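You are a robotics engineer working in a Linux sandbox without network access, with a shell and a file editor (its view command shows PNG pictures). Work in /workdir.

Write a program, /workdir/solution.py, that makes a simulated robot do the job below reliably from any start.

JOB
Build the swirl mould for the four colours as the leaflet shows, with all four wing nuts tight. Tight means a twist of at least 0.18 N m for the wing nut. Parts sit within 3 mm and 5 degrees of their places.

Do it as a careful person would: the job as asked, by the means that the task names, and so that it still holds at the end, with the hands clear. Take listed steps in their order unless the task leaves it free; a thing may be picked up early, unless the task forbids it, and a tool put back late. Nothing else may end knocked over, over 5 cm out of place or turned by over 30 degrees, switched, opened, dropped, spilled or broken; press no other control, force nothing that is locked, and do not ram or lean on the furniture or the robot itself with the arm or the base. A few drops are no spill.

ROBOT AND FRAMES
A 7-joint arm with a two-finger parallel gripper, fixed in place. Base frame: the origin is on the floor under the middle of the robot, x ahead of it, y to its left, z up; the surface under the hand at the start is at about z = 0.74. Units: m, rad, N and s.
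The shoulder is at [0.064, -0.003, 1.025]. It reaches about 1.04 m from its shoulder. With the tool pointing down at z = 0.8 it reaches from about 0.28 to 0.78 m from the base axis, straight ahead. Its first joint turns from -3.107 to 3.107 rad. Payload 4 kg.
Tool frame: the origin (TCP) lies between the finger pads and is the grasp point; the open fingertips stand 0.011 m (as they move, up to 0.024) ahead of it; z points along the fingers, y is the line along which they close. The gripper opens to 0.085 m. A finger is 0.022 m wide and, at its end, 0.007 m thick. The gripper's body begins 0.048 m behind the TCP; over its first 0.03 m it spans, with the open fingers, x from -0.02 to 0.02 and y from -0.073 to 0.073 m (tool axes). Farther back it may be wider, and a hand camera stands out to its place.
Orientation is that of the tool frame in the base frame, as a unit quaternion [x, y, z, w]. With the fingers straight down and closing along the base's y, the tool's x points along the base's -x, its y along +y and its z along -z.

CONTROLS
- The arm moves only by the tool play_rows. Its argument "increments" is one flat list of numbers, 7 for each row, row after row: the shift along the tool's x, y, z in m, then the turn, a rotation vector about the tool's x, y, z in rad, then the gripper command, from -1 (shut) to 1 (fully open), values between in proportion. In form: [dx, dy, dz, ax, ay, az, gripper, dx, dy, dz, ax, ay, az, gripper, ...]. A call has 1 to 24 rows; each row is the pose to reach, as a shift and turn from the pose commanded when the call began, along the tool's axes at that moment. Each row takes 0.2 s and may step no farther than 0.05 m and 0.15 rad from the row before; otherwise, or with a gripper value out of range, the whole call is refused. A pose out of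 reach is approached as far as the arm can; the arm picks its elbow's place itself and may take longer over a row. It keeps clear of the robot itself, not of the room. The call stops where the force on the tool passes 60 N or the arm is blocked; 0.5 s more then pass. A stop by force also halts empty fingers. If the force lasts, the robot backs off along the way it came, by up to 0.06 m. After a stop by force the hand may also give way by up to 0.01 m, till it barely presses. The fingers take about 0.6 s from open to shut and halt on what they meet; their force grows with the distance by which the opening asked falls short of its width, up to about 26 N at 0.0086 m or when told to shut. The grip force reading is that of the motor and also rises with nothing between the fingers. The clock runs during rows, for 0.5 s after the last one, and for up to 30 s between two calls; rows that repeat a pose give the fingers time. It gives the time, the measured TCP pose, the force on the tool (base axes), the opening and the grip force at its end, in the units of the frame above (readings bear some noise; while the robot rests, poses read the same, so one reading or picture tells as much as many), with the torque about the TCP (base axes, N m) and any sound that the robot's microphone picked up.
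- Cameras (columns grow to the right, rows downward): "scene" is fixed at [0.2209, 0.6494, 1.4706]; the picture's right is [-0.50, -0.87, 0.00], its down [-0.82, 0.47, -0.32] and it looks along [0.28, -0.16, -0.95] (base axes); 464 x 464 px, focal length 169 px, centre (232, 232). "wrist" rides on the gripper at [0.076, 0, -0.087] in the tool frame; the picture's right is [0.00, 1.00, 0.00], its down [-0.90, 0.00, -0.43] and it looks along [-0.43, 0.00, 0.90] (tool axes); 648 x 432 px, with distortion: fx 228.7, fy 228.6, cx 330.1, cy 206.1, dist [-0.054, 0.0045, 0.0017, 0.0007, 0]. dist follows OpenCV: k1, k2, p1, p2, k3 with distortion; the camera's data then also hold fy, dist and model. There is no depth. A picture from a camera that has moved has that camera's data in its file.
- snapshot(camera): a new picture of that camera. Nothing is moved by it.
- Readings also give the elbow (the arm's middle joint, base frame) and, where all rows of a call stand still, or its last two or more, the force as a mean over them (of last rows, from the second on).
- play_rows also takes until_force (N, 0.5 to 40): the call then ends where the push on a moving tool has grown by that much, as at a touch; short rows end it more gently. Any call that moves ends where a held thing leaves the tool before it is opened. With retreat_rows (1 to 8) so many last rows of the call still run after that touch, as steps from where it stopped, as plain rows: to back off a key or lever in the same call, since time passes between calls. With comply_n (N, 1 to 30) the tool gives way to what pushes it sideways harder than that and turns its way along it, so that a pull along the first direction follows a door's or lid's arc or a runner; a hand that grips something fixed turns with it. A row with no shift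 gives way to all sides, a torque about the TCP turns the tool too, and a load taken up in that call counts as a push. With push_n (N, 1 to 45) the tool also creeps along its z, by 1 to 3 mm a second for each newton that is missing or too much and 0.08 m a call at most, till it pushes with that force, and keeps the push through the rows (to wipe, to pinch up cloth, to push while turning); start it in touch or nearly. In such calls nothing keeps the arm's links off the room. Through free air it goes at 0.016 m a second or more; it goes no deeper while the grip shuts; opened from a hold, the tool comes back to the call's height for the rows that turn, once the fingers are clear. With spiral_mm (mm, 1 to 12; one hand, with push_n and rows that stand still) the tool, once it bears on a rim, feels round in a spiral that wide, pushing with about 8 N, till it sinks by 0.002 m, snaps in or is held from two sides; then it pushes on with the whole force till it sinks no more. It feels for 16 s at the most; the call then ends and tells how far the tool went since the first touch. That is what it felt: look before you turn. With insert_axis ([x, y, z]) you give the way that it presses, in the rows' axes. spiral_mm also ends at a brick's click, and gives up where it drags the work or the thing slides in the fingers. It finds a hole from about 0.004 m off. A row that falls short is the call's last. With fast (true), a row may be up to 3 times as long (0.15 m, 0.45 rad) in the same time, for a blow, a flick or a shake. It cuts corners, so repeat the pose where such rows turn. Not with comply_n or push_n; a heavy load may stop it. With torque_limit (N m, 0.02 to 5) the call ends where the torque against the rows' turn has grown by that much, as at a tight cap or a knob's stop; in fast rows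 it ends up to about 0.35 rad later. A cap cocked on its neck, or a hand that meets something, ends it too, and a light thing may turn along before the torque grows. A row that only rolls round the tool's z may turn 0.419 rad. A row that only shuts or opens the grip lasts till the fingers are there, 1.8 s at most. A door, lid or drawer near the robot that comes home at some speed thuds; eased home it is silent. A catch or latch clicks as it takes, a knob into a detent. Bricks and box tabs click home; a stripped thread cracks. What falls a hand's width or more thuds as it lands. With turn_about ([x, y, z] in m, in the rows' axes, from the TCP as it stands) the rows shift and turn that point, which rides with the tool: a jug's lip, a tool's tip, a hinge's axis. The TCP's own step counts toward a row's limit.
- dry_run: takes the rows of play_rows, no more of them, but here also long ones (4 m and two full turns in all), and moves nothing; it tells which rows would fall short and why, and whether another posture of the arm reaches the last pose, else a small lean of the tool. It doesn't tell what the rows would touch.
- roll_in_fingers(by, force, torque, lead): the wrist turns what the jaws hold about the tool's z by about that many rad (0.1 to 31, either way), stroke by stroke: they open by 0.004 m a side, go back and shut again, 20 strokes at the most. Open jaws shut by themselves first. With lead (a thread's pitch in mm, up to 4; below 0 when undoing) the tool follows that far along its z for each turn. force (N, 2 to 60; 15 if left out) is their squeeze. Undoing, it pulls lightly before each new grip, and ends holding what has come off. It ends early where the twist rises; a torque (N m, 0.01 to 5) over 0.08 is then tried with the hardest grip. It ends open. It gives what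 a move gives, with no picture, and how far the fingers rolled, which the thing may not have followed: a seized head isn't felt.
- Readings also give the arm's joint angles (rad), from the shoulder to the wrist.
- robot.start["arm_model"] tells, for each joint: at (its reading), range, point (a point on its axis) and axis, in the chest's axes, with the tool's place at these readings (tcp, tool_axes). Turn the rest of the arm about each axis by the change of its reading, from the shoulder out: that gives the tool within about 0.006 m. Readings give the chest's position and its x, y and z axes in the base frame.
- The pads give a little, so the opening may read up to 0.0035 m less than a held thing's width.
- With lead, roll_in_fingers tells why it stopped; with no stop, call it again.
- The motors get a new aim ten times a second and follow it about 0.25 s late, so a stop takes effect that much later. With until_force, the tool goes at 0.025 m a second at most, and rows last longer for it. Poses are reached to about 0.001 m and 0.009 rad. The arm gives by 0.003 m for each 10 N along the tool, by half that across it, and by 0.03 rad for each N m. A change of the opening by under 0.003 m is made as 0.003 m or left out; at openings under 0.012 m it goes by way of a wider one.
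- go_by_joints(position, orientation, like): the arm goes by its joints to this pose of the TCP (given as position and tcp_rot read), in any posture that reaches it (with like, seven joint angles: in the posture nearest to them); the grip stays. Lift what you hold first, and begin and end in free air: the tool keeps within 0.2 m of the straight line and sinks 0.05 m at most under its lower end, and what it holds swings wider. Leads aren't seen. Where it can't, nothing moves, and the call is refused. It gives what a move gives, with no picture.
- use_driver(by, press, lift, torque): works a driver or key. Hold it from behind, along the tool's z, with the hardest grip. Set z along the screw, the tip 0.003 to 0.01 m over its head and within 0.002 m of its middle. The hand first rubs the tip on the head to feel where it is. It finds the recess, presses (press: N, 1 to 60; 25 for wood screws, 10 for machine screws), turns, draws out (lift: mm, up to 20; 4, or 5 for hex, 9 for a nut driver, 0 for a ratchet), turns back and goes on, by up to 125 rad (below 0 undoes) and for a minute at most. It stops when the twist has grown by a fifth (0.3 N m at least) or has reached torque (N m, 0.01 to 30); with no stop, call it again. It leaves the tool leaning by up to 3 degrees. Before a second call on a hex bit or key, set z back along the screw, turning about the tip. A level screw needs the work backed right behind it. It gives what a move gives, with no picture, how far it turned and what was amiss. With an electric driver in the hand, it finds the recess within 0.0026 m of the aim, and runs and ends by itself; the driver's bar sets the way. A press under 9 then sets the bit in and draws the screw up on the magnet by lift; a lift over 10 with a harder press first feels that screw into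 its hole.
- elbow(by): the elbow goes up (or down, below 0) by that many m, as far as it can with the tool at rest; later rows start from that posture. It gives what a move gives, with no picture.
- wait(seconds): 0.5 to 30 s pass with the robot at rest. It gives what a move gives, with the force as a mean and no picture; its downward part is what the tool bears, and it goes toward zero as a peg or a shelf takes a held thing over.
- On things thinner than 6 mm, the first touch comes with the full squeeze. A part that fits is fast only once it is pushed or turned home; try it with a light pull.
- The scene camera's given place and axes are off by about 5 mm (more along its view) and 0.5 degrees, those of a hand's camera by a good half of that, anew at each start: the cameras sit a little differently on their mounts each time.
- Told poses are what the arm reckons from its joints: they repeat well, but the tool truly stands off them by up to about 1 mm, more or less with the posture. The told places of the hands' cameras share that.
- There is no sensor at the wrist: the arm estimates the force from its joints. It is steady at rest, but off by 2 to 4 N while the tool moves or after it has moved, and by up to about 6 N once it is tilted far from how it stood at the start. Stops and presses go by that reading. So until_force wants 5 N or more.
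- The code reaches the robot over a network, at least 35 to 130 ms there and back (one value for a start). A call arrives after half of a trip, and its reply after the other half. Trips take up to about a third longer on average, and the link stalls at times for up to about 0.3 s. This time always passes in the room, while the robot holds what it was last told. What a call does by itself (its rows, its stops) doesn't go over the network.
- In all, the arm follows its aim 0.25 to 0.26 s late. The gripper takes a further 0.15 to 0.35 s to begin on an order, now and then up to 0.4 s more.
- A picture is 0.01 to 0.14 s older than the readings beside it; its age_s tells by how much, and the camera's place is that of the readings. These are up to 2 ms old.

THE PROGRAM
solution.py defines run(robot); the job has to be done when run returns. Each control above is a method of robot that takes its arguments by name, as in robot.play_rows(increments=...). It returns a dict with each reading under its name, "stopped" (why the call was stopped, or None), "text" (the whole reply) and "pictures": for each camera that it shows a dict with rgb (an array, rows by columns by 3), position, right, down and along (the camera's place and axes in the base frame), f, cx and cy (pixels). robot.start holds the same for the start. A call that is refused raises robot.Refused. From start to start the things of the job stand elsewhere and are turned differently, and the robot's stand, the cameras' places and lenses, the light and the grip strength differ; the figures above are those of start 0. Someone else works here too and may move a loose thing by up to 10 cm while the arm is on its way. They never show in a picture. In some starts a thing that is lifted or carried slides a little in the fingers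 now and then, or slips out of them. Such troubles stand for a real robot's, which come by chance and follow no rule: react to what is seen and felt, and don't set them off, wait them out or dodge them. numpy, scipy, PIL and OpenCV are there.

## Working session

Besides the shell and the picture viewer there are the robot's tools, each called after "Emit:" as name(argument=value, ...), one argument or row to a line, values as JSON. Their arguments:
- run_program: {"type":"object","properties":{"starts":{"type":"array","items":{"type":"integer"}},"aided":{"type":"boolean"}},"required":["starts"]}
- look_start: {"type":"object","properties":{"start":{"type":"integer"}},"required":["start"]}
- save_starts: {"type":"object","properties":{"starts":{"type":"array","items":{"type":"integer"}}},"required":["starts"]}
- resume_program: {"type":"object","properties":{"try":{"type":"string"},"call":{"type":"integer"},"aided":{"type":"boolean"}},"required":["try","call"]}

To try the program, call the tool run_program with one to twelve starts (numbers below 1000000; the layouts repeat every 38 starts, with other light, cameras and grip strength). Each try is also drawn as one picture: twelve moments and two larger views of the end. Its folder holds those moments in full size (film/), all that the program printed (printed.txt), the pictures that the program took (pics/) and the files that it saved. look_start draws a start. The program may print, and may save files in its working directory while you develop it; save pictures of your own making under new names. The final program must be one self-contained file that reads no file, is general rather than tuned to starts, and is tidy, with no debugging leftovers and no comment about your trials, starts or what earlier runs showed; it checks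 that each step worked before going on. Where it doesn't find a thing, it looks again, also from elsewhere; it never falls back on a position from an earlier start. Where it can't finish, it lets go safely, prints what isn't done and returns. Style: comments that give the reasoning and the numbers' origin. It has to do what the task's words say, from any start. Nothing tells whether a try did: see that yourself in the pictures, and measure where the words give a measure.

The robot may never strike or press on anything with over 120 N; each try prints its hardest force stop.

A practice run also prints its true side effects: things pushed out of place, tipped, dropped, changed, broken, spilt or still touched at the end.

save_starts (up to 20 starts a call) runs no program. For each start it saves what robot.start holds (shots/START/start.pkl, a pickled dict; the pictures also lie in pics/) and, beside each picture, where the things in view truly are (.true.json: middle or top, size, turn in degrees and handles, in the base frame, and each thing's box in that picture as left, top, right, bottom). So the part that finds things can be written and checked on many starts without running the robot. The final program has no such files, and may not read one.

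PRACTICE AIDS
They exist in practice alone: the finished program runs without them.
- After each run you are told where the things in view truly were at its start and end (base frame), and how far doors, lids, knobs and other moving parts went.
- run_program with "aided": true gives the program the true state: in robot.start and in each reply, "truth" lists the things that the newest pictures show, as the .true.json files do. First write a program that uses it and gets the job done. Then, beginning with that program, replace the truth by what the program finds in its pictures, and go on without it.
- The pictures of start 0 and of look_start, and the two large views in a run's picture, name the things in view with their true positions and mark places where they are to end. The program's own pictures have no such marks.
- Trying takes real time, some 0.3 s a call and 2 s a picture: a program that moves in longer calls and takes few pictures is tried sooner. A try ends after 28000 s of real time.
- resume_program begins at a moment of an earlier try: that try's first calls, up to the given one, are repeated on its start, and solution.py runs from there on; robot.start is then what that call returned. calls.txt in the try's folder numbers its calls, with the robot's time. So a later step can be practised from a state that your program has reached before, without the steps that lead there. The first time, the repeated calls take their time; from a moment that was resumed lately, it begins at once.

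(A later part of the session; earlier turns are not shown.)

```bash
cd /workdir; cat src/00_head.py src/10_geometry.py src/20_arm.py src/30_shapes.py
```

```text
"""Builds the swirl mould as its leaflet shows."""

import copy
import functools
import itertools
import math
from collections import Counter, namedtuple

import cv2
import numpy as np
from scipy import ndimage
from scipy.optimize import linear_sum_assignment
from scipy.spatial.transform import Rotation


class Trouble(Exception):
    """A step did not go as planned. The builder then looks again and plans anew."""


# ---------------------------------------------------------------------------
# Geometry. A pose is a 4 x 4 matrix; lengths are in m and angles in rad.
# ---------------------------------------------------------------------------

MM = 0.001
DEG = np.pi / 180
UP = np.array([0.0, 0.0, 1.0])
inv = np.linalg.inv


def pose(position=(0, 0, 0), turn=(0, 0, 0)):
    """Pose from a position and a rotation vector."""
    T = np.eye(4)
    T[:3, :3] = cv2.Rodrigues(np.asarray(turn, float))[0]
    T[:3, 3] = position
    return T


def shift(x=0.0, y=0.0, z=0.0):
    return pose((x, y, z))


def turn_x(angle):
    return pose(turn=(angle, 0, 0))


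def turn_y(angle):
    return pose(turn=(0, angle, 0))


def turn_z(angle):
    return pose(turn=(0, 0, angle))


def carry(T, points):
    """Points taken from the frame T into the frame that T is given in."""
    return np.asarray(points) @ T[:3, :3].T + T[:3, 3]


def rotvec(T):
    return Rotation.from_matrix(T[:3, :3]).as_rotvec()


def moved(T, offset):
    """T shifted by an offset given in the outer frame."""
    return pose(offset) @ T


def at_height(T, z):
    return moved(T, (0, 0, z - T[2, 3]))


def between(A, B, share):
    """Pose that lies this share of the way from A to B."""
    step = inv(A) @ B
    return A @ pose(share * step[:3, 3], share * rotvec(step))


def gap(A, B):
    """Distance and angle between two poses."""
    step = inv(A) @ B
    return np.linalg.norm(step[:3, 3]), np.linalg.norm(rotvec(step))


def heading(vector):
    return np.arctan2(vector[1], vector[0])


def wrap(angle):
    return (angle + np.pi) % (2 * np.pi) - np.pi


def unit(vectors):
    return vectors / np.maximum(np.linalg.norm(vectors, axis=-1, keepdims=True), 1e-12)


def spaced(low, high, step):
    """Evenly spaced values from low to high, no farther apart than step."""
    return np.linspace(low, high, max(2, int(np.ceil((high - low) / step)) + 1))


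def hand_pose(position, yaw, lean=0.0):
    """Tool pointing down, the camera looking towards yaw; lean tips the fingers that way too."""
    return pose(position, (0, 0, yaw)) @ turn_y(np.pi - lean)


# ---------------------------------------------------------------------------
# The arm: what it can reach, and the calls that move it.
# ---------------------------------------------------------------------------

# From the arm model: where the first two axes cross, then the lengths up to the TCP.
SHOULDER = np.array([0.06, 0.0, 1.025])
UPPER_ARM, FOREARM, HAND = 0.4208, 0.3143, 0.3095
# The joints' ranges, drawn in so that plans keep off the stops and off a straight elbow or wrist.
# The first joint ends early on the left, where the robot's own mast stands.
JOINT_LOW = np.array([-2.9, -1.0, -2.9, 0.38, -2.6, 0.2, -2.95])
JOINT_HIGH = np.array([1.7, 2.1, 2.9, 2.45, 2.6, 1.98, 2.95])
LEFTMOST = JOINT_HIGH[0] - 0.1
SLACK = 0.06  # on its way the arm may go this much nearer to the stops
WIDEST = 0.085
MOST_ROWS = 24
ROW_SHIFT, ROW_TURN = 0.045, 0.14  # a little under what one row may step
AIM_SHIFT, AIM_TURN = 0.6 * MM, 0.35 * DEG  # the arm rounds its aim by up to this much


def joints(T, slack=0.0):
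    """Joint angles that reach the tool pose with the elbow straight up, or None."""
    x, y, z = (T[:3, 3] - HAND * T[:3, 2] - SHOULDER).tolist()
    bend = (x * x + y * y + z * z - UPPER_ARM**2 - FOREARM**2) / (2 * UPPER_ARM * FOREARM)
    if abs(bend) > 1:
        return None
    swing, elbow = math.atan2(y, x), math.acos(bend)
    pitch = math.atan2(math.hypot(x, y), z) - math.atan2(FOREARM * math.sin(elbow), UPPER_ARM + FOREARM * bend)
    a, b, c, d = math.cos(swing), math.sin(swing), math.cos(pitch + elbow), math.sin(pitch + elbow)
    rest = np.array([[a * c, b * c, -d], [-b, a, 0], [a * d, b * d, c]]) @ T[:3, :3]
    angles = np.array([swing, pitch, 0.0, elbow, math.atan2(-rest[1, 2], rest[0, 2]),
                       math.atan2(math.hypot(*rest[:2, 2]), rest[2, 2]), math.atan2(rest[2, 1], rest[2, 0])])
    return angles if ((JOINT_LOW - slack < angles) & (angles < JOINT_HIGH + slack)).all() else None


def tool_at(angles):
    swing, pitch, _, elbow, twist, bend, roll = angles
    return (pose(SHOULDER, swing * UP) @ turn_y(pitch) @ shift(z=UPPER_ARM) @ turn_y(elbow) @ shift(z=FOREARM)
            @ turn_z(-twist) @ turn_y(bend) @ turn_z(np.pi - roll) @ shift(z=HAND))


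def to_polar(T):
    """A tool pose as azimuth, radius, height, roll and two tilts, all about the first joint's axis.

    The roll is close to the last joint's angle: 0 with the camera on the far side.
    """
    out = T[:3, 3] - SHOULDER
    local = turn_z(-heading(out)) @ T
    tilt = unit(np.cross(-UP, local[:3, 2])) * np.arccos(np.clip(-local[2, 2], -1, 1))
    roll = heading((pose(turn=-tilt) @ local)[:3, 0])
    return np.array([heading(out), np.hypot(*out[:2]), T[2, 3], roll, *tilt[:2]])


def from_polar(azimuth, radius, height, roll, tilt_x=0.0, tilt_y=0.0):
    return (shift(*SHOULDER[:2]) @ turn_z(azimuth) @ pose((radius, 0, height), (tilt_x, tilt_y, 0))
            @ turn_z(roll) @ turn_x(np.pi))


def arc(A, B, bulge=0.0):
    """Poses from A to B with all joints turning evenly, so that none meets its stop. A bulge is added halfway."""
    a, b = joints(A, SLACK), joints(B, SLACK)
    shares = spaced(0, 1, 0.1 / max((np.abs(b - a) + np.pi * np.abs(bulge)).max(), 0.1))
    return [tool_at(a + share * (b - a) + np.sin(np.pi * share) * bulge) for share in shares]


def rows_along(chain, step=ROW_SHIFT):
    """Rows through a chain of poses. They start and end gently, and peak at 1.3 times the mean speed."""
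    times = np.cumsum([0] + [max(far / step, angle / ROW_TURN, 1e-6) for far, angle in map(gap, chain, chain[1:])])
    even = np.linspace(0, 1, int(1.3 * times[-1]) + 2)[1:]
    places = np.interp(times[-1] * (even - 0.3 * np.sin(2 * np.pi * even) / (2 * np.pi)), times, range(len(chain)))
    legs = np.minimum(places.astype(int), len(chain) - 2)
    return [between(chain[leg], chain[leg + 1], place - leg) for leg, place in zip(legs, places)]


def stop_on(path, T):
    """Where the command stands after a stop at the measured pose T: on the path, and as far along it as T."""
    legs = [(between(A, B, share), B[:3, 3] - A[:3, 3]) for A, B in zip(path, path[1:])
            for share in spaced(0, 1, 0.25 * MM / max(gap(A, B)[0], 0.05 * gap(A, B)[1], MM))]
    P, way = min(legs, key=lambda leg: np.linalg.norm(leg[0][:3, 3] - T[:3, 3]) + 0.05 * np.abs(leg[0] - T)[:3, :3].max())
    return moved(P, unit(way) * (unit(way) @ (T[:3, 3] - P[:3, 3])))


class Arm:
    """Keeps track of the measured pose and of the commanded one, from which all rows count."""

    def __init__(self, robot):
        self.robot = robot
        self.jaws = WIDEST
        self.read(robot.start)
        self.aim = self.tcp

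    def read(self, reply):
        self.reply = reply
        self.tcp = pose(reply["position"], Rotation.from_quat(reply["tcp_rot"]).as_rotvec())
        self.opening = reply["opening"]
        self.force = np.array(reply["force"])

    def call(self, control, **arguments):
        """Runs a control that leaves the arm at a pose of its own choosing."""
        try:
            self.read(control(**arguments))
        except self.robot.Refused as refusal:
            raise Trouble(f"the robot refused a move ({refusal})") from refusal
        self.aim = self.tcp
        return self.reply["stopped"]

    def play(self, poses, jaws=None, **options):
        """Goes through the poses. Returns why the arm stopped early, or None."""
        if jaws is not None:
            self.jaws = float(np.clip(jaws, 0, WIDEST))
        for first in range(0, len(poses), MOST_ROWS):
            batch = poses[first:first + MOST_ROWS]
            steps = [inv(self.aim) @ T for T in batch]
            rows = [[*step[:3, 3], *rotvec(step), 2 * self.jaws / WIDEST - 1] for step in steps]
            start = self.aim
            stopped = self.call(self.robot.play_rows, increments=np.ravel(rows).tolist(), **options)
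            if stopped:
                self.aim = stop_on([start, *batch], self.tcp)
                return stopped
            self.aim = batch[-1]
        return None

    def sync(self):
        """In free air the command lies within the rounding of the measured pose; this draws the record to it."""
        offset = np.clip(self.aim[:3, 3] - self.tcp[:3, 3], -AIM_SHIFT, AIM_SHIFT)
        turn = np.clip(rotvec(inv(self.tcp) @ self.aim), -AIM_TURN, AIM_TURN)
        self.aim = moved(self.tcp @ pose(turn=turn), offset)

    def go(self, target, jaws=None, step=ROW_SHIFT, **options):
        return self.play(rows_along([self.aim, target], step), jaws, **options)

    def set_jaws(self, jaws):
        """The fingers start up to 0.75 s late and take 0.6 s, hence the repeated rows."""
        return self.play([self.aim] * 5, jaws)


# ---------------------------------------------------------------------------
# Shapes. Sizes are written in mm, as measured on the parts in close pictures.
# A set of boxes is an array k x 5 x 3: three axes, the centre and the half sizes.
# ---------------------------------------------------------------------------

TABLE, TABLE_HALF = 0.74, np.array([0.398, 0.667])
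NO_BOXES = np.zeros((0, 5, 3))


def box(x, y, z):
    """One box from its spans along the three axes, in mm."""
    low, high = np.sort([x, y, z]).T * MM
    return np.vstack([np.eye(3), (low + high) / 2, (high - low) / 2])[None]


def placed(boxes, T):
    out = boxes.copy()
    out[:, :4] = boxes[:, :4] @ T[:3, :3].T
    out[:, 3] += T[:3, 3]
    return out


def corners(boxes):
    signs = np.array(list(itertools.product((-1, 1), repeat=3)))
    return (boxes[:, None, 3] + (signs * boxes[:, None, 4]) @ boxes[:, :3]).reshape(-1, 3)


def clearance(A, B, most=0.03):
    """Least gap between two sets of boxes by separating axes, counted up to most. Below 0 they overlap."""
    offset = B[None, :, 3] - A[:, None, 3]
    radii = np.linalg.norm(A[:, 4], axis=1)
    outside = np.abs(np.einsum("abk,bik->abi", offset, B[:, :3])) - B[None, :, 4]
    i, j = np.nonzero(outside.max(2) - radii[:, None] < most)
    if not len(i):
        return most
    a, b = A[i], B[j]
    across = np.cross(a[:, :3, None], b[:, None, :3]).reshape(-1, 9, 3)
    across = np.where(np.linalg.norm(across, axis=2, keepdims=True) > 1e-3, unit(across), a[:, :1])
    axes = np.concatenate([a[:, :3], b[:, :3], across], axis=1)
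    spans = sum((np.abs(axes @ c[:, :3].transpose(0, 2, 1)) * c[:, None, 4]).sum(2) for c in (a, b))
    return min(most, (np.abs((axes * offset[i, j, None]).sum(2)) - spans).max(1).min())


def apart(points, boxes):
    """About how far each point lies from the nearest box. Below 0 it is inside."""
    gaps = [(np.abs((points - centre) @ np.array(axes).T) - half).max(1) for *axes, centre, half in boxes]
    return np.min([np.ones(len(points)), *gaps], axis=0)


def hidden(points, eye, boxes):
    """Which points have a box between them and the eye."""
    if not len(points) or not len(boxes):
        return np.zeros(len(points), bool)
    start = np.einsum("kij,kj->ki", boxes[:, :3], eye - boxes[:, 3])[..., None].astype(np.float32)
    way = (boxes[:, :3] @ (points - eye).T).astype(np.float32) + 1e-9
    half = (boxes[:, 4, :, None] - 0.2 * MM).astype(np.float32)
    one, other = (-half - start) / way, (half - start) / way
    enter, leave = np.minimum(one, other).max(1), np.maximum(one, other).min(1)
    return ((enter < leave) & (enter < 1) & (leave > 0)).any(0)


class Shape:
    """A rigid thing: boxes that enclose it, and samples of its edges and faces to find it by.

    Its origin lies under its middle as it stands in the mould, with x along its length.
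    """

    def __init__(self, name, tint, step):
        self.name, self.tint, self.step = name, tint, step
        self.boxes = NO_BOXES
        self.cores = NO_BOXES  # boxes that hide its own edges: those of a rod lie inside it
        self.edges = np.zeros((0, 4, 3))  # point, tangent, and the normals of the two faces that meet there
        self.radii = np.zeros(0)  # not 0 for a rod's outline, which lies that far to the side of the point
        self.faces = np.zeros((0, 2, 3))  # point and normal
        self.grooves = None  # a shape made of the edges of its notches alone

    def add_edges(self, points, tangent, one, other, radius=0.0):
        rows = np.stack(np.broadcast_arrays(np.asarray(points) * MM, tangent, one, other), axis=1)
        self.edges = np.vstack([self.edges, rows])
        self.radii = np.append(self.radii, np.full(len(rows), radius * MM))

    def add_line(self, start, end, one, other, radius=0.0):
        count = max(1, round(np.linalg.norm(end - start) / self.step))
        self.add_edges(start + np.outer((np.arange(count) + 0.5) / count, end - start), unit(end - start),
                       one, other, radius)

    def block(self, x, y, z, seen=True):
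        """A box. Where it is to be seen, its faces are sampled for their colour."""
        new = box(x, y, z)
        self.boxes, self.cores = np.vstack([self.boxes, new]), np.vstack([self.cores, new])
        if seen:
            centre, half = new[0, 3:]
            counts = np.ceil(half / MM / self.step).astype(int)
            ticks = [h * ((2 * np.arange(n) + 1) / n - 1) for h, n in zip(half, counts)]
            for axis, side in itertools.product(range(3), (-1, 1)):
                grid = itertools.product(*ticks[:axis], [side * half[axis]], *ticks[axis + 1:])
                self.faces = np.vstack([self.faces, [(centre + p, side * np.eye(3)[axis]) for p in grid]])
        return self

    def prism(self, outline, span, on_edge=False):
        """Edges of an outline, given anticlockwise in (x, y) and drawn along z; on_edge: in (x, z), along y."""
        frame = np.array([[1, 0, 0], [0, 0, 1], [0, -1, 0]]) if on_edge else np.eye(3)
        flat = np.array(outline, float) @ frame[:2]
        sides = unit(np.roll(flat, -1, 0) - flat)
        normals = np.cross(sides, frame[2])
        low, high = np.outer(span, frame[2])
        for i, (start, end) in enumerate(zip(flat, np.roll(flat, -1, 0))):
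            self.add_line(start + low, end + low, normals[i], -frame[2])
            self.add_line(start + high, end + high, normals[i], frame[2])
            if sides[i - 1] @ normals[i] > 0.8:  # a sharp outer corner
                self.add_line(start + low, start + high, normals[i - 1], normals[i])
        return self

    def ring(self, x, y, z, diameter, facing, hole=True):
        """The rim of a hole or of a rod's end, in a face that looks up (1) or down (-1)."""
        angles = np.linspace(0, 2 * np.pi, max(10, round(6 * diameter / self.step)), endpoint=False)
        out = np.c_[np.cos(angles), np.sin(angles), 0 * angles]
        self.add_edges((x, y, z) + out * diameter / 2, np.cross(UP, out), facing * UP, facing * UP if hole else out)
        return self

    def bore(self, x, y, z, diameter):
        return self.ring(x, y, z[0], diameter, -1).ring(x, y, z[1], diameter, 1)

    def rod(self, x, y, z, diameter, seen=True):
        radius = diameter / 2
        for side in (-1, 1):
            self.add_line(np.array([x, y, z[0]], float), np.array([x, y, z[1]], float), UP, UP, side * radius)
        if seen:
            self.faces = np.vstack([self.faces, [(np.array([x, y, h]) * MM, 0 * UP) for h in spaced(*z, self.step)]])
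        self.block((x - radius, x + radius), (y - radius, y + radius), z, seen=False)
        self.cores[-1, 4, :2] *= 0.7
        return self

    def slab(self, length, width, z, notches=()):
        """A centred block with notches (middle, width, depth) in its +y side."""
        x, y = length / 2, width / 2
        outline = [(-x, -y), (x, -y), (x, y)]
        if notches:
            self.grooves = Shape("grooves", self.tint, 1.5).block((-x, x), (-y, y), z, seen=False)
        for middle, wide, deep in sorted(notches, reverse=True):
            notch = [(middle + wide / 2, y), (middle + wide / 2, y - deep), (middle - wide / 2, y - deep), (middle - wide / 2, y)]
            outline += notch
            for (start, end), (height, facing) in itertools.product(zip(notch, notch[1:]), zip(z, (-UP, UP))):
                self.grooves.add_line(np.r_[start, height], np.r_[end, height], facing, facing)
            for lip in (notch[0], notch[-1]):
                self.grooves.add_line(np.r_[lip, z[0]], np.r_[lip, z[1]], (0, 1, 0), (0, 1, 0))
        return self.block((-x, x), (-y, y), z).prism(outline + [(-x, y)], z)

    def holder(self, x, y, width, length, top):
        """A block that stands on a board."""
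        x0, x1, y0, y1 = x - width / 2, x + width / 2, y - length / 2, y + length / 2
        self.block((x0, x1), (y0, y1), (BOARD_TOP, top), seen=False)
        return self.prism([(x0, y0), (x1, y0), (x1, y1), (x0, y1)], (BOARD_TOP, top))


def mirrored(outline):
    return [(-x, z) for x, z in reversed(outline)]


BOARD_TOP, PLATE, WALL_HEIGHT, STUD_TOP = 8, 20, 70, 112
STUD_X, ROW_Y, END_X, PITCH = 126, 52, 110, 21
STUDS = list(itertools.product((-STUD_X, STUD_X), (-ROW_Y, ROW_Y)))

BASE = Shape("base", "grey", 8).slab(290, 132, (0, PLATE)).ring(0, ROW_Y, PLATE, 11, 1).ring(0, -ROW_Y, PLATE, 11, 1)
for stud in STUDS:
    BASE.rod(*stud, (PLATE, 87), 5, seen=False).rod(*stud, (87, STUD_TOP), 6, seen=False)
    BASE.ring(*stud, STUD_TOP, 4.5, 1, hole=False)

WALL = Shape("wall", "white", 6).slab(282, 20, (0, WALL_HEIGHT), [(-END_X, 14.6, 5), (END_X, 14.6, 5)])
WALL.bore(-STUD_X, 0, (0, WALL_HEIGHT), 8).bore(STUD_X, 0, (0, WALL_HEIGHT), 8).bore(0, 0, (0, WALL_HEIGHT), 12)

PIN = Shape("pin", "brass", 3).rod(0, 0, (0, 100), 10)
for z, facing in ((0, -1), (100, 1)):  # both ends are chamfered by 1 mm
    PIN.ring(0, 0, z, 8, facing).ring(0, 0, z - facing, 10, facing, hole=False)

END = Shape("end", "pink", 4).slab(92, 12, (0, WALL_HEIGHT), [(x, 5.5, 5) for x in (-PITCH, 0, PITCH)])

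TAB_X = 58.6
DIVIDER = Shape("divider", "teal", 5).block((-107.6, 107.6), (-1.5, 1.5), (0, 69.6)).block((TAB_X - 19, TAB_X + 19), (-1.5, 1.5), (69.6, 96))
TAB = [(TAB_X + x, z) for x, z in [(19, 69.6), (19, 92), (15, 96.2), (-15, 96.2), (-19, 92), (-19, 69.6)]]
DIVIDER.prism([(-107.6, 0), (107.6, 0), (107.6, 69.6), *TAB, (-107.6, 69.6)], (-1.5, 1.5), on_edge=True)

COMB = Shape("comb", "black", 4).slab(126, 22, (17, 28)).bore(-ROW_Y, 0, (17, 28), 11.6).bore(ROW_Y, 0, (17, 28), 11.6)
for tooth in np.array([-1.5, -0.5, 0.5, 1.5]) * PITCH:
    COMB.block((tooth - 8.25, tooth + 8.25), (-11, 11), (0, 17))
    COMB.prism([(tooth + x, z) for x, z in [(-8.25, 17), (-8.25, 4), (-5, 0), (5, 0), (8.25, 4), (8.25, 17)]],
               (-11, 11), on_edge=True)

BAR = Shape("bar", "steel", 4).slab(126, 30, (0, 8)).bore(-ROW_Y, 0, (0, 8), 8).bore(ROW_Y, 0, (0, 8), 8)

WING = [(7, 3.5), (11, 5), (17.3, 13), (17.3, 17.5), (14.5, 20.8), (9.5, 19), (6.3, 11)]
NUT = Shape("nut", "steel", 2).rod(0, 0, (0, 10.3), 14.6).bore(0, 0, (0, 10.3), 6)
NUT.ring(0, 0, 0, 14.6, -1, hole=False).ring(0, 0, 10.3, 14.6, 1, hole=False)
for side, wing in ((1, WING), (-1, mirrored(WING))):
    NUT.block((8 * side, 17.3 * side), (-1.5, 1.5), (10, 20)).prism(wing, (-1.5, 1.5), on_edge=True)

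# The parts come on two boards, whose holders stand in the fingers' way.
WALL_BOARD, DIVIDER_BOARD = (Shape(name, "slate", 10).slab(250, 300, (0, BOARD_TOP)) for name in ("wall board", "divider board"))
for y in (-115, -55):
    WALL_BOARD.rod(95, y, (BOARD_TOP, 34), 19, seen=False).ring(95, y, 34, 11, 1)
for y in (-75, 75):
    WALL_BOARD.holder(35, y, 19, 60, 18)
for x, y in itertools.product((27, 65, 103), (-70, 70)):
    DIVIDER_BOARD.holder(x, y, 14, 20, 26)
for x in (-95, -30):
    DIVIDER_BOARD.block((x - 10, x + 10), (30, 110), (BOARD_TOP, 16), seen=False)
    for y in (-110, -50):
        DIVIDER_BOARD.block((x - 2, x + 2), (y - 2, y + 2), (BOARD_TOP, 18), seen=False)

# The leaflet's sheet, drawn flat with its lower edge on the x axis. Only its foot stands out against the table.
LEAFLET = Shape("leaflet", "paper", 10).block((-210, 210), (0, 100), (-4, 0)).block((-210, 210), (100, 320), (-4, 0), seen=False)
for start, end, out in (((-210, 0), (210, 0), (0, -1)), ((210, 0), (210, 100), (1, 0)), ((-210, 0), (-210, 100), (-1, 0))):
    LEAFLET.add_line(np.r_[start, 0.0], np.r_[end, 0.0], np.r_[out, 0.0], UP)


def fingertip(opening):
    """How far the tips stand ahead of the TCP: 11 mm when open, then more as the 57.5 mm links swing in."""
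    return 0.011 + np.sqrt(0.0575**2 - (opening / 2 - 0.0057) ** 2) - 0.0441


def fingers(opening):
    """Boxes of both fingers in the tool frame: pad's end, pad's back, knuckle, inner links and the slanted outer link."""
    inner, tip = opening / 2 / MM, fingertip(opening) / MM
    knuckle = np.array([0, inner + 26, tip - 51])
    crank = np.array([0, 57 + 5 * opening / WIDEST, -64 - 23 * opening / WIDEST])
    link = knuckle - crank
    finger = np.vstack([box((-11, 11), (inner, inner + 7.5), (tip - 10, tip)),
                        box((-11, 11), (inner, inner + 14), (tip - 37, tip - 10)),
                        box((-20, 20), (inner, inner + 32), (tip - 57, tip - 37)),
                        box((-20, 20), (0, inner + 26), (-70, -48)), box((-20, 20), (0, 66), (-98, crank[2])),
                        placed(box((-14, 14), (-7, 7), (0, np.linalg.norm(link))),
                               pose(crank * MM, (np.arctan2(-link[1], link[2]), 0, 0)))])
    return np.vstack([finger, placed(finger, turn_z(np.pi))])


def pads(opening):
    """The two pads as the hand camera sees them: 22 x 37.5 x 6.5, with rounded corners at the tip."""
    inner, tip = opening / 2 / MM, fingertip(opening) / MM
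    shape = Shape("pads", "black", 2)
    for span in ((inner, inner + 6.5), (-inner - 6.5, -inner)):
        shape.prism([(-11, tip - 37.5), (11, tip - 37.5), (11, tip - 2), (9, tip), (-9, tip), (-11, tip - 2)], span, True)
        shape.block((-10, 10), span, (tip - 37.5, tip - 1), seen=False)
    return shape


# Behind the fingers: the gripper's body with its plug, the wrist with its own camera housing, the hand camera.
BODY = np.vstack([box((-38, 38), (-43, 43), (-150, -68)), box((-56, -28), (-30, 30), (-125, -80)),
                  box((-46, 46), (-46, 46), (-360, -150)), box((38, 85), (-65, 65), (-185, -140))])
CAMERA = box((30, 105), (-35, 35), (-122, -78))


@functools.cache
def hand(opening):
    return np.vstack([fingers(opening), BODY, CAMERA])


@functools.cache
def hand_corners(opening):
    return corners(hand(opening))
```

```bash
cd /workdir; cat src/50_plan.py
```

```text
# ---------------------------------------------------------------------------
# Planning: what stands where, how a part can be held, and the ways between.
# ---------------------------------------------------------------------------


class Thing:
    def __init__(self, shape, T, seat=None):
        self.shape, self.pose = shape, T
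        self.seat = seat  # its place in the base's frame, once it is built in
        self.tight = shape is not NUT
        self.cleared = False  # whether it has been looked to that it is out of the mould's way

    @property
    def boxes(self):
        return placed(self.shape.boxes, self.pose)


ROBOT = np.vstack([box((-100, -15), (125, 210), (700, 1600)), box((-10, 130), (-70, 70), (700, 1100))])  # mast, column
BOARD_HALF = WALL_BOARD.boxes[0, 4, :2]


class World:
    def __init__(self, table):
        self.table = table
        self.things = []
        self.clutter = NO_BOXES  # places that aren't bare, though nothing known stands there
        self.keep_out = NO_BOXES  # no part is set down here

    @property
    def room(self):
        """The table's plane, its ends and back as walls (the room's walls and a cupboard stand there), and the robot."""
        x, y = TABLE_HALF / MM
        around = np.vstack([box((-x - 300, x), (-y, y), (-100, 0)), box((x, x + 200), (-y, y), (0, 900)),
                            box((-x - 300, x), (y, y + 200), (0, 900)), box((-x, x), (-y - 200, -y), (0, 900))])
        return np.vstack([placed(around, self.table), ROBOT])

    def all_of(self, *shapes):
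        return [thing for thing in self.things if not shapes or thing.shape in shapes]

    def loose(self, *shapes):
        return [thing for thing in self.all_of(*shapes) if thing.seat is None]

    def built(self, *shapes):
        return [thing for thing in self.all_of(*shapes) if thing.seat is not None]

    @property
    def base(self):
        return self.all_of(BASE)[0]

    def move_mould(self, T):
        change = T @ inv(self.base.pose)
        for thing in self.built():
            thing.pose = change @ thing.pose

    def boxes(self, *without):
        return np.vstack([NO_BOXES] + [thing.boxes for thing in self.things if thing not in without])

    def touched_by(self, boxes, thing):
        """The other loose parts that these boxes cut into."""
        return [other for other in self.loose(*SEATS) if other is not thing and clearance(boxes, other.boxes) < -2 * MM]

    def in_the_way(self, thing):
        """What a part that is set down has to keep clear of: all but the boards' own slabs."""
        boards = self.all_of(WALL_BOARD, DIVIDER_BOARD)
        return np.vstack([self.boxes(thing, *boards), self.keep_out, self.clutter] + [board.boxes[1:] for board in boards])

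    def obstacles(self, *without):
        """Heights are known better than places, so these are sunk by 2 mm: MARGIN then leaves 1 mm overhead."""
        return placed(np.vstack([self.room, self.boxes(*without)]), shift(z=-2 * MM))

    def headroom(self, boxes, thing):
        """How far boxes can sink before they meet anything but this thing, counted up to 3 mm."""
        below = np.vstack([self.room, self.boxes(thing)])
        return next((far for far in np.arange(-2, 3, 0.25) * MM if clearance(placed(boxes, shift(z=-far)), below) < 0), 3 * MM)

    def ground(self, points, margin):
        """The height of the one flat top, table or board, that lies under all these points, or None."""
        def depth(T, half):
            return (half - np.abs(carry(inv(T), points)[:, :2])).min(1)

        for board in self.all_of(WALL_BOARD, DIVIDER_BOARD):
            inside = depth(board.pose, BOARD_HALF)
            if inside.max() > -margin:
                return TABLE + BOARD_TOP * MM if inside.min() > margin else None
        return TABLE if depth(self.table, TABLE_HALF).min() > margin else None


MARGIN = 3 * MM
STAND_OFF = 0.06  # the hand looks from this far back before it takes hold
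PULL_OUT = 0.035  # more than the deepest holder, 25 mm
CROWDED = 0.04  # nearer to the mould than this, the hand can't lean enough to stand a lying part up
OVERHEAD = TABLE + 0.135  # nothing but the leaflet stands higher than the mould's 114 mm

Grasp = namedtuple("Grasp", "pose width cost")
ACROSS = {"x": turn_z(np.pi / 2), "y": np.eye(4), "z": turn_x(np.pi / 2)}


def grasps(shape, axis, width, contact, bites, cost=0.0, leans=range(-70, 71, 10), aside=(0,), spare=3, skews=(0,)):
    """Holds across one of the part's axes, or so many degrees askew of it.

    The pads' tips pass the contact point by a bite, and it lies aside of their middle (both in mm). A hold has
    to keep some mm of both pads on the part to spare, for what the arm may be off; a short bite costs.
    """
    half, tip = width / 2, fingertip(width * MM) / MM
    sure = [box((spare - 11, 11 - spare), (side * half - 1, side * half + 1), (tip - 34, tip - spare)) for side in (-1, 1)]
    found = []
    for skew, lean, bite, off, flip in itertools.product(skews, leans, bites, aside, (0, np.pi)):
        T = (pose(np.array(contact) * MM, skew * DEG * UP) @ ACROSS[axis] @ turn_y(np.pi - lean * DEG)
             @ shift(off * MM, 0, (bite - tip) * MM) @ turn_z(flip))
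        if max(clearance(placed(pad, T), shape.boxes) for pad in sure) < 0 < clearance(placed(hand((width + 1) * MM), T), shape.boxes):
            found.append(Grasp(T, width * MM, cost + 0.7 * (bites[0] - bite) / (bites[0] - bites[-1] + 2) + abs(off) / 50))
    return found


def half_turn(axis, height):
    return shift(z=height * MM) @ pose(turn=np.pi * np.eye(3)["xyz".index(axis)]) @ shift(z=-height * MM)


AROUND = range(-180, 180, 10)
SIDEWAYS = [side * lean for side in (-1, 1) for lean in range(40, 111, 10)]
# The first hold of each part is the usual one. The others serve where it lies on its side or far off.
GRASPS = {
    WALL: [grasp for x in (0, -20, 20) for grasp in grasps(WALL, "y", 20, (x, 0, 55), (16,), abs(x) / 50)]
    + grasps(WALL, "z", 70, (0, 0, 35), (7, 4, 1, -3, -7), 1, AROUND),
    PIN: grasps(PIN, "y", 10, (0, 0, 95), (5, 2)) + grasps(PIN, "y", 10, (0, 0, 85), (3, 0), 0.5),
    END: grasps(END, "y", 12, (0, 0, 57), (12,)) + grasps(END, "y", 12, (-33, 0, 57), (10,), 0.5)
    + grasps(END, "y", 12, (33, 0, 57), (10,), 0.5) + grasps(END, "z", 70, (0, 0, 35), (4, 0, -2, -4), 1, AROUND),
    # Held by the tab's edges, a divider shows the camera its face. Lying flat, it offers no more than its 3 mm.
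    DIVIDER: grasps(DIVIDER, "x", 38, (TAB_X, 0, 83), (9, 6, 3), 0, range(-110, 111, 10))
    + grasps(DIVIDER, "x", 38, (TAB_X, 0, 83), (0.3,), 1.5, SIDEWAYS, (-11, -5, 0, 5, 11), spare=0),
    COMB: grasps(COMB, "y", 22, (0, 0, 22), (3.5, 1, -2), 0, AROUND)
    + [grasp for x in (-32, 32) for grasp in grasps(COMB, "y", 22, (x, 0, 22), (3.5,), 0.5)]
    + [grasp for x in (-55, 55) for grasp in grasps(COMB, "z", 11, (x, 0, 22.5), (6, 2, -2), 1, AROUND)]
    + grasps(COMB, "z", 28, (0, 0, 14), (6,), 1, AROUND),
    BAR: [grasp for x in (0, -17, 17, -34, 34)
          for grasp in grasps(BAR, "y", 30, (x, 0, 4), (2.5, 0.5, -1.5), abs(x) / 60)],
    # A lying nut's barrel may roll on by 11 degrees, which lowers one wing.
    NUT: grasps(NUT, "x", 34.6, (0, 0, 15), (6, 4.5, 3), 0, AROUND, (0, -6, 6))
    + grasps(NUT, "x", 34.6, (0, 0, 15), (6, 4.5), 0.2, SIDEWAYS, (0, -6, 6), skews=(-11, 11))
    + grasps(NUT, "z", 20.8, (0, 0, 10.4), (5, 2), 1, AROUND)
    + [grasp for y in (-4, 4) for grasp in grasps(NUT, "z", 10.3, (0, y, 5.15), (1.4, 0.4), 1, AROUND, (0, -5, 5))],
}
# To slide the mould, a wall may also be held beside the comb, and by so little that a finger fits in beside a divider.
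HAUL_GRASPS = [grasp for x in (-65, -45, 45, 65) for grasp in grasps(WALL, "y", 20, (x, 0, 65), (4,), 2)]


@functools.cache
def odd_grasps(shape):
    """More holds, for a part that has fallen among other things: all along its edges, and by its faces all round."""
    def along(axis, width, places, bites):
        return [grasp for contact in places for grasp in grasps(shape, axis, width, contact, bites, 2, range(-180, 180, 15), spare=spare)]

    spare = 0.5 if shape is DIVIDER else 2
    if shape is WALL:  # held farther out than this, its weight would turn it in the fingers
        return (along("z", 70, [(x, 0, 35) for x in (-75, -50, -25, 25, 50, 75)], (2, -4))
                + along("y", 20, [(x, 0, 60) for x in (-75, -45, 0, 45, 75)], (3,)))
    if shape is END:
        return (along("z", 70, [(x, 0, 35) for x in (-42, -20, 20, 42)], (3, -2))
                + along("y", 12, [(x, 0, z) for x in (-39, 0, 39) for z in (35, 63)], (4,)))
    if shape is DIVIDER:
        return (along("z", 70, [(x, 0, 35) for x in (-100, -65, -30, 0, 25, 95)], (4, 0.3))
                + along("y", 3, [(TAB_X, 0, 88), (-101, 0, 35), (101, 0, 35)]
                        + [(x, 0, z) for x in (-101, -50, 0, 50, 101) for z in (7, 63)], (4,)))
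    if shape is PIN:
        return along("y", 10, [(0, 0, z) for z in (50, 65, 80)], (3, 0))
    if shape is BAR:
        return (along("y", 30, [(x, 0, 4) for x in (0, 20, 40, 58)], (2.5, -1))
                + along("z", 8, [(x, 9, 4) for x in (0, 30, 57)], (3,)))
    if shape is COMB:
        return (along("y", 22, [(x, 0, z) for x, z in ((20, 22), (40, 22), (58, 22), (31, 7), (10, 7))], (3, 0))
                + along("z", 28, [(x, 0, 14) for x in (-31, 31)], (5, -3)))
    return along("y", 3, [(13, 0, 15)], (4,)) + along("y", 14.6, [(0, 0, 5)], (3, 1))


# Turns that leave a part looking the same.
SAME = {
    WALL: [np.eye(4), half_turn("y", 35)],
    PIN: [turn_z(angle * DEG) @ flip for angle in range(0, 360, 15) for flip in (np.eye(4), half_turn("y", 50))],
    END: [np.eye(4), half_turn("y", 35)],
    DIVIDER: [np.eye(4)],
    COMB: [np.eye(4), turn_z(np.pi)],
    BAR: [np.eye(4)] + [half_turn(axis, 4) for axis in "xyz"],
    NUT: [np.eye(4), turn_z(np.pi)],
}
# Tilts, in degrees about its length, from which a part let go on the table falls upright.
# Comb and nut would tip the other way at some 35 degrees, a bar at 75.
TILTS = {COMB: (0, -16, 16, -22, 22, -27, 27), NUT: (0, -10, 10, -18, 18), BAR: (0, -20, 20, -40, 40, -60, 60)}
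# Where one move can't stand a part up, it rests so in between. A flat wall or end can only be taken
# by its edges, one of which it has to stand on; stood on its short side, it can be taken by its faces.
RESTS = {WALL: [turn_y(np.pi / 2), turn_x(np.pi / 2)], END: [turn_y(np.pi / 2), turn_x(np.pi / 2)],
         PIN: [turn_x(np.pi / 2)], COMB: [turn_x(np.pi / 2), turn_x(np.pi)], NUT: [turn_x(np.pi / 2)], BAR: []}


def tipped(shape, T, ground):
    """How a part comes to lie that is let go at a tilt."""
    if abs(T[2, 2]) < np.cos((max(TILTS.get(shape, [0])) + 5) * DEG):
        return T
    return resting(shape, about_middle(shape, T, unit(np.cross(T[:3, 2], UP * T[2, 2])) * np.arccos(min(abs(T[2, 2]), 1))), ground)


def strain(T):
    """How awkward a pose is for the arm: infinite out of reach, and growing near the joints' stops."""
    angles = joints(T)
    if angles is None:
        return np.inf
    nearness = 1 - np.minimum(angles - JOINT_LOW, JOINT_HIGH - angles) / (0.2, 0.2, 1, 0.3, 0.5, 0.3, 0.8)
    return (np.maximum(nearness, 0) ** 2).sum()


SIGHT = unit(np.array([-0.076, 0, 0.087 + 0.015]))  # from the hand camera to the fingertips, in the tool frame


def effort(tool, rise):
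    """Cost of a tool pose that is reached along the fingers and left straight up, or the other way round."""
    cost = strain(tool) if tool[2, 2] < 0.05 else np.inf
    if cost < np.inf:
        cost = max(cost, strain(tool @ shift(z=-STAND_OFF)), strain(moved(tool, rise * UP)))
    slant = math.acos(-tool[2, :3] @ SIGHT)  # a picture from the side tells little of how far off a thing is
    return cost + 2 * (1 + tool[2, 2]) + max(0, slant - 55 * DEG)


def opening_for(tool, width, rise, obstacles):
    """The widest useful opening with which the hand fits in at this pose, or None."""
    def free(opening, poses):
        boxes = hand(opening)
        return all(clearance(placed(boxes, T), obstacles, 2 * MARGIN) >= MARGIN for T in poses)

    if free(width, [moved(tool, far * UP) for far in spaced(0, rise, 0.03)]):
        for spare in (22 * MM, 14 * MM, 8 * MM):
            if free(min(width + spare, WIDEST), [tool @ shift(z=-far) for far in spaced(0, STAND_OFF, 0.02)]):
                return min(width + spare, WIDEST)
    return None


Stop = namedtuple("Stop", "cost part opening")  # the part's pose where the hand takes or leaves it
Hold = namedtuple("Hold", "grasp take")
Move = namedtuple("Move", "cost grasp take leave")


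def look_alikes(shape, poses):
    return (np.array(poses)[:, None] @ np.array(SAME[shape])).reshape(-1, 4, 4)


def stops(poses, grasp, rise, obstacles):
    """Those of a part's poses that the hand can serve with this grasp, the cheapest first."""
    tools = poses @ grasp.pose
    heights = (tools[:, 2, :3] @ hand_corners(grasp.width).T).min(1) + tools[:, 2, 3]
    options = [(effort(tools[i], rise) + 4 * (1 - np.abs(poses[i, 2, :3]).max()), i) for i in np.nonzero(heights > TABLE)[0]]
    for cost, i in sorted(options):
        if cost < np.inf and (opening := opening_for(tools[i], grasp.width, rise, obstacles)):
            yield Stop(cost + 30 * (grasp.width + 22 * MM - opening), poses[i], opening)


def best_stop(poses, grasp, rise, obstacles):
    return next(stops(poses, grasp, rise, obstacles), None)


def holds_for(shape, T, obstacles, choice=None):
    """All grasps with which a part can be taken from this pose; if there are none, those that just graze something."""
    poses = look_alikes(shape, [T])
    for graze in (0, MARGIN):
        slim = obstacles.copy()
        slim[:, 4] -= np.minimum(graze * (np.abs(slim[:, :3, 2]) < 0.5), slim[:, 4])
        holds = [Hold(grasp, best_stop(poses, grasp, PULL_OUT, slim)) for grasp in choice or GRASPS[shape]]
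        holds = [Hold(grasp, take._replace(cost=take.cost + graze / MM)) for grasp, take in holds if take]
        if holds:
            break
    return holds


def best_move(shape, holds, goals, rise, obstacles):
    """The cheapest way to bring a part to one of the goals with one of these holds, or None."""
    if not goals:
        return None
    goals = look_alikes(shape, goals)
    bounds = [grasp.cost + take.cost + 2 + 2 * (goals[:, 2, :3] @ grasp.pose[:3, 2]).min() for grasp, take in holds]
    best = None
    for i in np.argsort(bounds):
        if best and bounds[i] >= best.cost:
            break
        grasp, take = holds[i]
        leave = best_stop(goals, grasp, rise, obstacles)
        if leave and (not best or grasp.cost + take.cost + leave.cost < best.cost):
            best = Move(grasp.cost + take.cost + leave.cost, grasp, take, leave)
    return best


def free_spots(world, thing, count=12):
    """Places on the table or on a board, within easy reach and with most room around them."""
    boxes = world.in_the_way(thing)
    probe = box((-1, 1), (-1, 1), (0, 60))
    rated = []
    for radius in np.arange(0.34, 0.74, 0.02):
        for azimuth in heading(world.table[:3, 0]) + np.arange(-1.5, 1.5, 0.02 / radius):
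            spot = from_polar(azimuth, radius, TABLE, 0)[:3, 3]
            if azimuth < LEFTMOST and world.ground(spot[None], 0.035):
                rated.append((abs(radius - 0.54) / 5 - clearance(placed(probe, pose(spot)), boxes, 0.08), spot))
    spots = []
    for _, spot in sorted(rated, key=lambda option: option[0]):
        if len(spots) < count and all(np.linalg.norm(spot - other) > 0.07 for other in spots):
            spots.append(spot)
    return spots


def set_down_poses(world, thing, spot, turn):
    """A part's poses on a spot, turned so and then all the way round, where it keeps clear of other things."""
    boxes, poses = world.in_the_way(thing), []
    for yaw in range(0, 360, 15):
        T = turn_z(yaw * DEG) @ turn
        T = moved(T, spot - middle(thing.shape, T))
        height = world.ground(corners(placed(thing.shape.boxes, T)), 0.01)
        if height:
            T = resting(thing.shape, T, height)
            own = placed(thing.shape.boxes, T)
            if clearance(own, boxes) > 0.012 and clearance(own, world.keep_out[-1:], 0.1) > CROWDED:
                poses.append(T)
    return poses


def flat_poses(world, thing):
    """Places where a divider can lie flat, drawn by chance. It may overhang a board while its middle is well on it."""
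    boxes, slabs = world.in_the_way(thing), world.boxes(*(set(world.things) - set(world.all_of(WALL_BOARD, DIVIDER_BOARD))))
    core = corners(box((-40, 40), (0, 0), (22, 52)))
    for azimuth, radius, yaw, face in np.random.default_rng(0).uniform((-1.2, 0.34, 0, -1), (1.2, 0.7, 2 * np.pi, 1), (6000, 4)):
        azimuth += heading(world.table[:3, 0])
        T = from_polar(azimuth, radius, TABLE, yaw) @ turn_x(np.copysign(np.pi / 2, face)) @ shift(z=-37 * MM)
        if azimuth < LEFTMOST and (height := world.ground(carry(T, core), 0)):
            T = resting(DIVIDER, T, height)
            own = placed(DIVIDER.boxes, T)
            if clearance(own, boxes) > 8 * MM and (height > TABLE or clearance(own, slabs) > 8 * MM):
                yield T


def best_divider_rest(world, thing, holds, obstacles):
    """A divider can't stand by itself. So it is laid where its tab can be taken from the side, best over a board's edge."""
    sideways = [grasp for grasp in GRASPS[DIVIDER] if grasp.pose[2, 2] > -0.85 and any(
        best_fitting(world, thing, [Hold(grasp, Stop(0, None, None))], seat) for seat in open_seats(world, DIVIDER))]
    poses = np.array(list(flat_poses(world, thing))).reshape(-1, 4, 4)
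    for grasp in sorted(sideways, key=lambda grasp: grasp.cost + grasp.pose[2, 2]):
        goals = [stop.part for stop in itertools.islice(stops(poses, grasp, PULL_OUT, obstacles), 20)]
        if move := best_move(DIVIDER, holds, goals, PULL_OUT, obstacles):
            return move
    return None


def best_set_down(world, thing, holds, spots, urgent=False):
    """A move to a free spot that stands the part up or, failing that, rests it so that the next move can stand or fit it.

    If it is urgent that the part leaves its place, any rest will do.
    """
    shape, obstacles = thing.shape, np.vstack([world.obstacles(thing), world.keep_out[-1:]])
    if shape is DIVIDER:
        return best_divider_rest(world, thing, holds, obstacles)
    standing = [[T for tilt in TILTS.get(shape, (0,)) for T in set_down_poses(world, thing, spot, turn_x(tilt * DEG))]
                for spot in spots]
    for goals in standing:
        if move := best_move(shape, holds, goals, PULL_OUT, obstacles):
            return move
    for rest, (spot, goals) in itertools.product(RESTS[shape], zip(spots, standing)):
        poses = set_down_poses(world, thing, spot, rest)
        while move := best_move(shape, holds, poses, PULL_OUT, obstacles):
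            then = holds_for(shape, move.leave.part, obstacles)
            if (urgent or best_move(shape, then, goals, PULL_OUT, obstacles)
                    or any(best_fitting(world, thing, then, seat) for seat in open_seats(world, shape))):
                return move
            poses = [T for T in poses if np.any(np.greater(gap(nearest_like(shape, T, move.leave.part), move.leave.part), (0.05, 20 * DEG)))]
    return None


SHOVE_RUN_UP, SHOVE_RISE = 7 * MM, 0.05


def ends_of_shoves(world, thing):
    """How far and which way a part can be slid without meeting anything, and what room it gains by that."""
    def room(T):
        own = placed(shape.boxes, T)
        above = np.vstack([moved_boxes for height in (0.012, 0.04, 0.07) for moved_boxes in [placed(own, shift(z=height))]])
        return clearance(above, obstacles, 0.06) - max(0, np.hypot(*(middle(shape, T) - SHOULDER)[:2]) - 0.64) / 2

    shape, obstacles = thing.shape, world.obstacles(thing)
    least = min(0, clearance(thing.boxes, obstacles)) - MM
    axes = [heading(axis) for axis in thing.pose[:3, :3].T if abs(axis[2]) < 0.7] + [heading(world.base.pose[:3, 0])]
    for angle in np.unique(np.round([(axis + turn * DEG) % (2 * np.pi) for axis in axes for turn in range(0, 360, 45)], 1)):
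        way = turn_z(angle)[:3, 0]
        for length in np.arange(0.005, 0.23, 0.005):
            T = moved(thing.pose, length * way)
            if (clearance(placed(shape.boxes, T), obstacles) < least
                    or np.any(np.abs(carry(inv(world.table), middle(shape, T))[:2]) > TABLE_HALF - 0.08) and way @ world.table[:3, 0] < 0.3):
                break
            if round(length / 0.005) % 5 == 0:
                yield room(resting(shape, T, min(lowest(shape, T), TABLE + PLATE * MM))) - length / 12, way, length


def best_shove(world, thing, random):
    """Tool poses before and after the shut fingers slide a part to where there is more room round it, or None."""
    obstacles, own, centre = world.obstacles(thing), thing.boxes, middle(thing.shape, thing.pose)
    heights = sorted({TABLE + level * MM + 1.5 * MM for level in (0, BOARD_TOP, PLATE)} | {centre[2] - 1.5 * MM}, key=lambda z: abs(z - centre[2] + 0.003))
    slants = sorted(itertools.product((0, -20, 20, -40, 40), (0, -15, 15, -30, 30), (0, 180)), key=lambda slant: np.hypot(*slant[:2]))
    for _, way, length in sorted(ends_of_shoves(world, thing), key=lambda end: random.normal(0, 0.004) - end[0]):
        for (lean, roll, turn), height in itertools.product(slants, heights):
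            T = pose(centre, heading(way) * UP) @ turn_x(roll * DEG) @ turn_y(np.pi - lean * DEG) @ turn_z(turn * DEG) @ shift(z=-fingertip(0))
            T = moved(T, (height - carry(T, hand_corners(0))[:, 2].min()) * UP)
            if joints(T) is None or clearance(placed(hand(0), T), own) > -MM:
                continue
            while (room := clearance(placed(hand(0), T), own)) < SHOVE_RUN_UP - MM:
                T = moved(T, (room - SHOVE_RUN_UP) * way)
            path = [moved(T, far * way) for far in spaced(0, length + SHOVE_RUN_UP, 0.015)]
            if all(joints(P) is not None and clearance(placed(hand(0), P), obstacles, 2 * MARGIN) >= MARGIN
                   for P in path + [moved(end, rise * UP) for end in (T, path[-1]) for rise in (SHOVE_RISE / 2, SHOVE_RISE)]):
                return T, path[-1]
    return None


def nearest_like(shape, T, other):
    """The look-alike of the pose T that is nearest to the other."""
    return min(look_alikes(shape, [T]), key=lambda like: gap(like, other)[1])


def climb(T, height, radius):
    """Poses from T up to a height, drawn in towards the robot where the reach ends, and at last to the radius."""
    polar = to_polar(T)
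    poses = [T]
    for polar[2] in spaced(polar[2], max(height, polar[2]), 0.02)[1:]:
        while joints(from_polar(*polar)) is None and polar[1] > 0.4:
            polar[1] -= 0.005
        poses.append(from_polar(*polar))
    polar[1] = min(polar[1], radius)
    return poses + [from_polar(*polar)]


def route(start, goal, load, obstacles):
    """Rows up, across and down that keep the load (boxes in the tool frame) clear, or None."""
    def room(T):
        return clearance(placed(load, T), obstacles, 0.02)

    def level(T):
        return T[2, 3] + OVERHEAD - corners(placed(load, T))[:, 2].min()

    def fine(poses, least):
        angles = [joints(T, SLACK) for T in poses[1:]]
        return (all(a is not None for a in angles) and np.abs(np.diff(angles, axis=0)).max(initial=0) < 0.7
                and all(room(T) > least for T in poses))

    # Beside something tall, the hand may have to draw back along its fingers first, or to go round it.
    bulges = np.random.default_rng(0).normal(size=(12, 7)) * (0.1, 0.15, 0, 0.2, 0.3, 0.3, 0.3)
    for bulge, back, extra, radius in itertools.product([0, *bulges], (0, 2), (0, 0.04, 0.09, 0.16), (1, 0.58, 0.46)):
        up, down = ([T @ shift(z=-0.03 * i) for i in range(back)] + climb(T @ shift(z=-0.03 * back), level(T) + extra, radius)
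                    for T in (start, goal))
        if fine(up, min(room(start), 0.012) - 2 * MM) and fine(down, min(room(goal), 0.012) - 2 * MM):
            across = [at_height(T, max(T[2, 3], level(T))) for T in arc(up[-1], down[-1], bulge)]
            if fine(across, min(room(up[-1]), room(down[-1])) - 5 * MM):
                # The arm lags and would cut the corners, so it gets a row to catch up at each.
                return rows_along(up) + [up[-1]] + rows_along(across) + [down[-1]] + rows_along(down[::-1])
    return None
```

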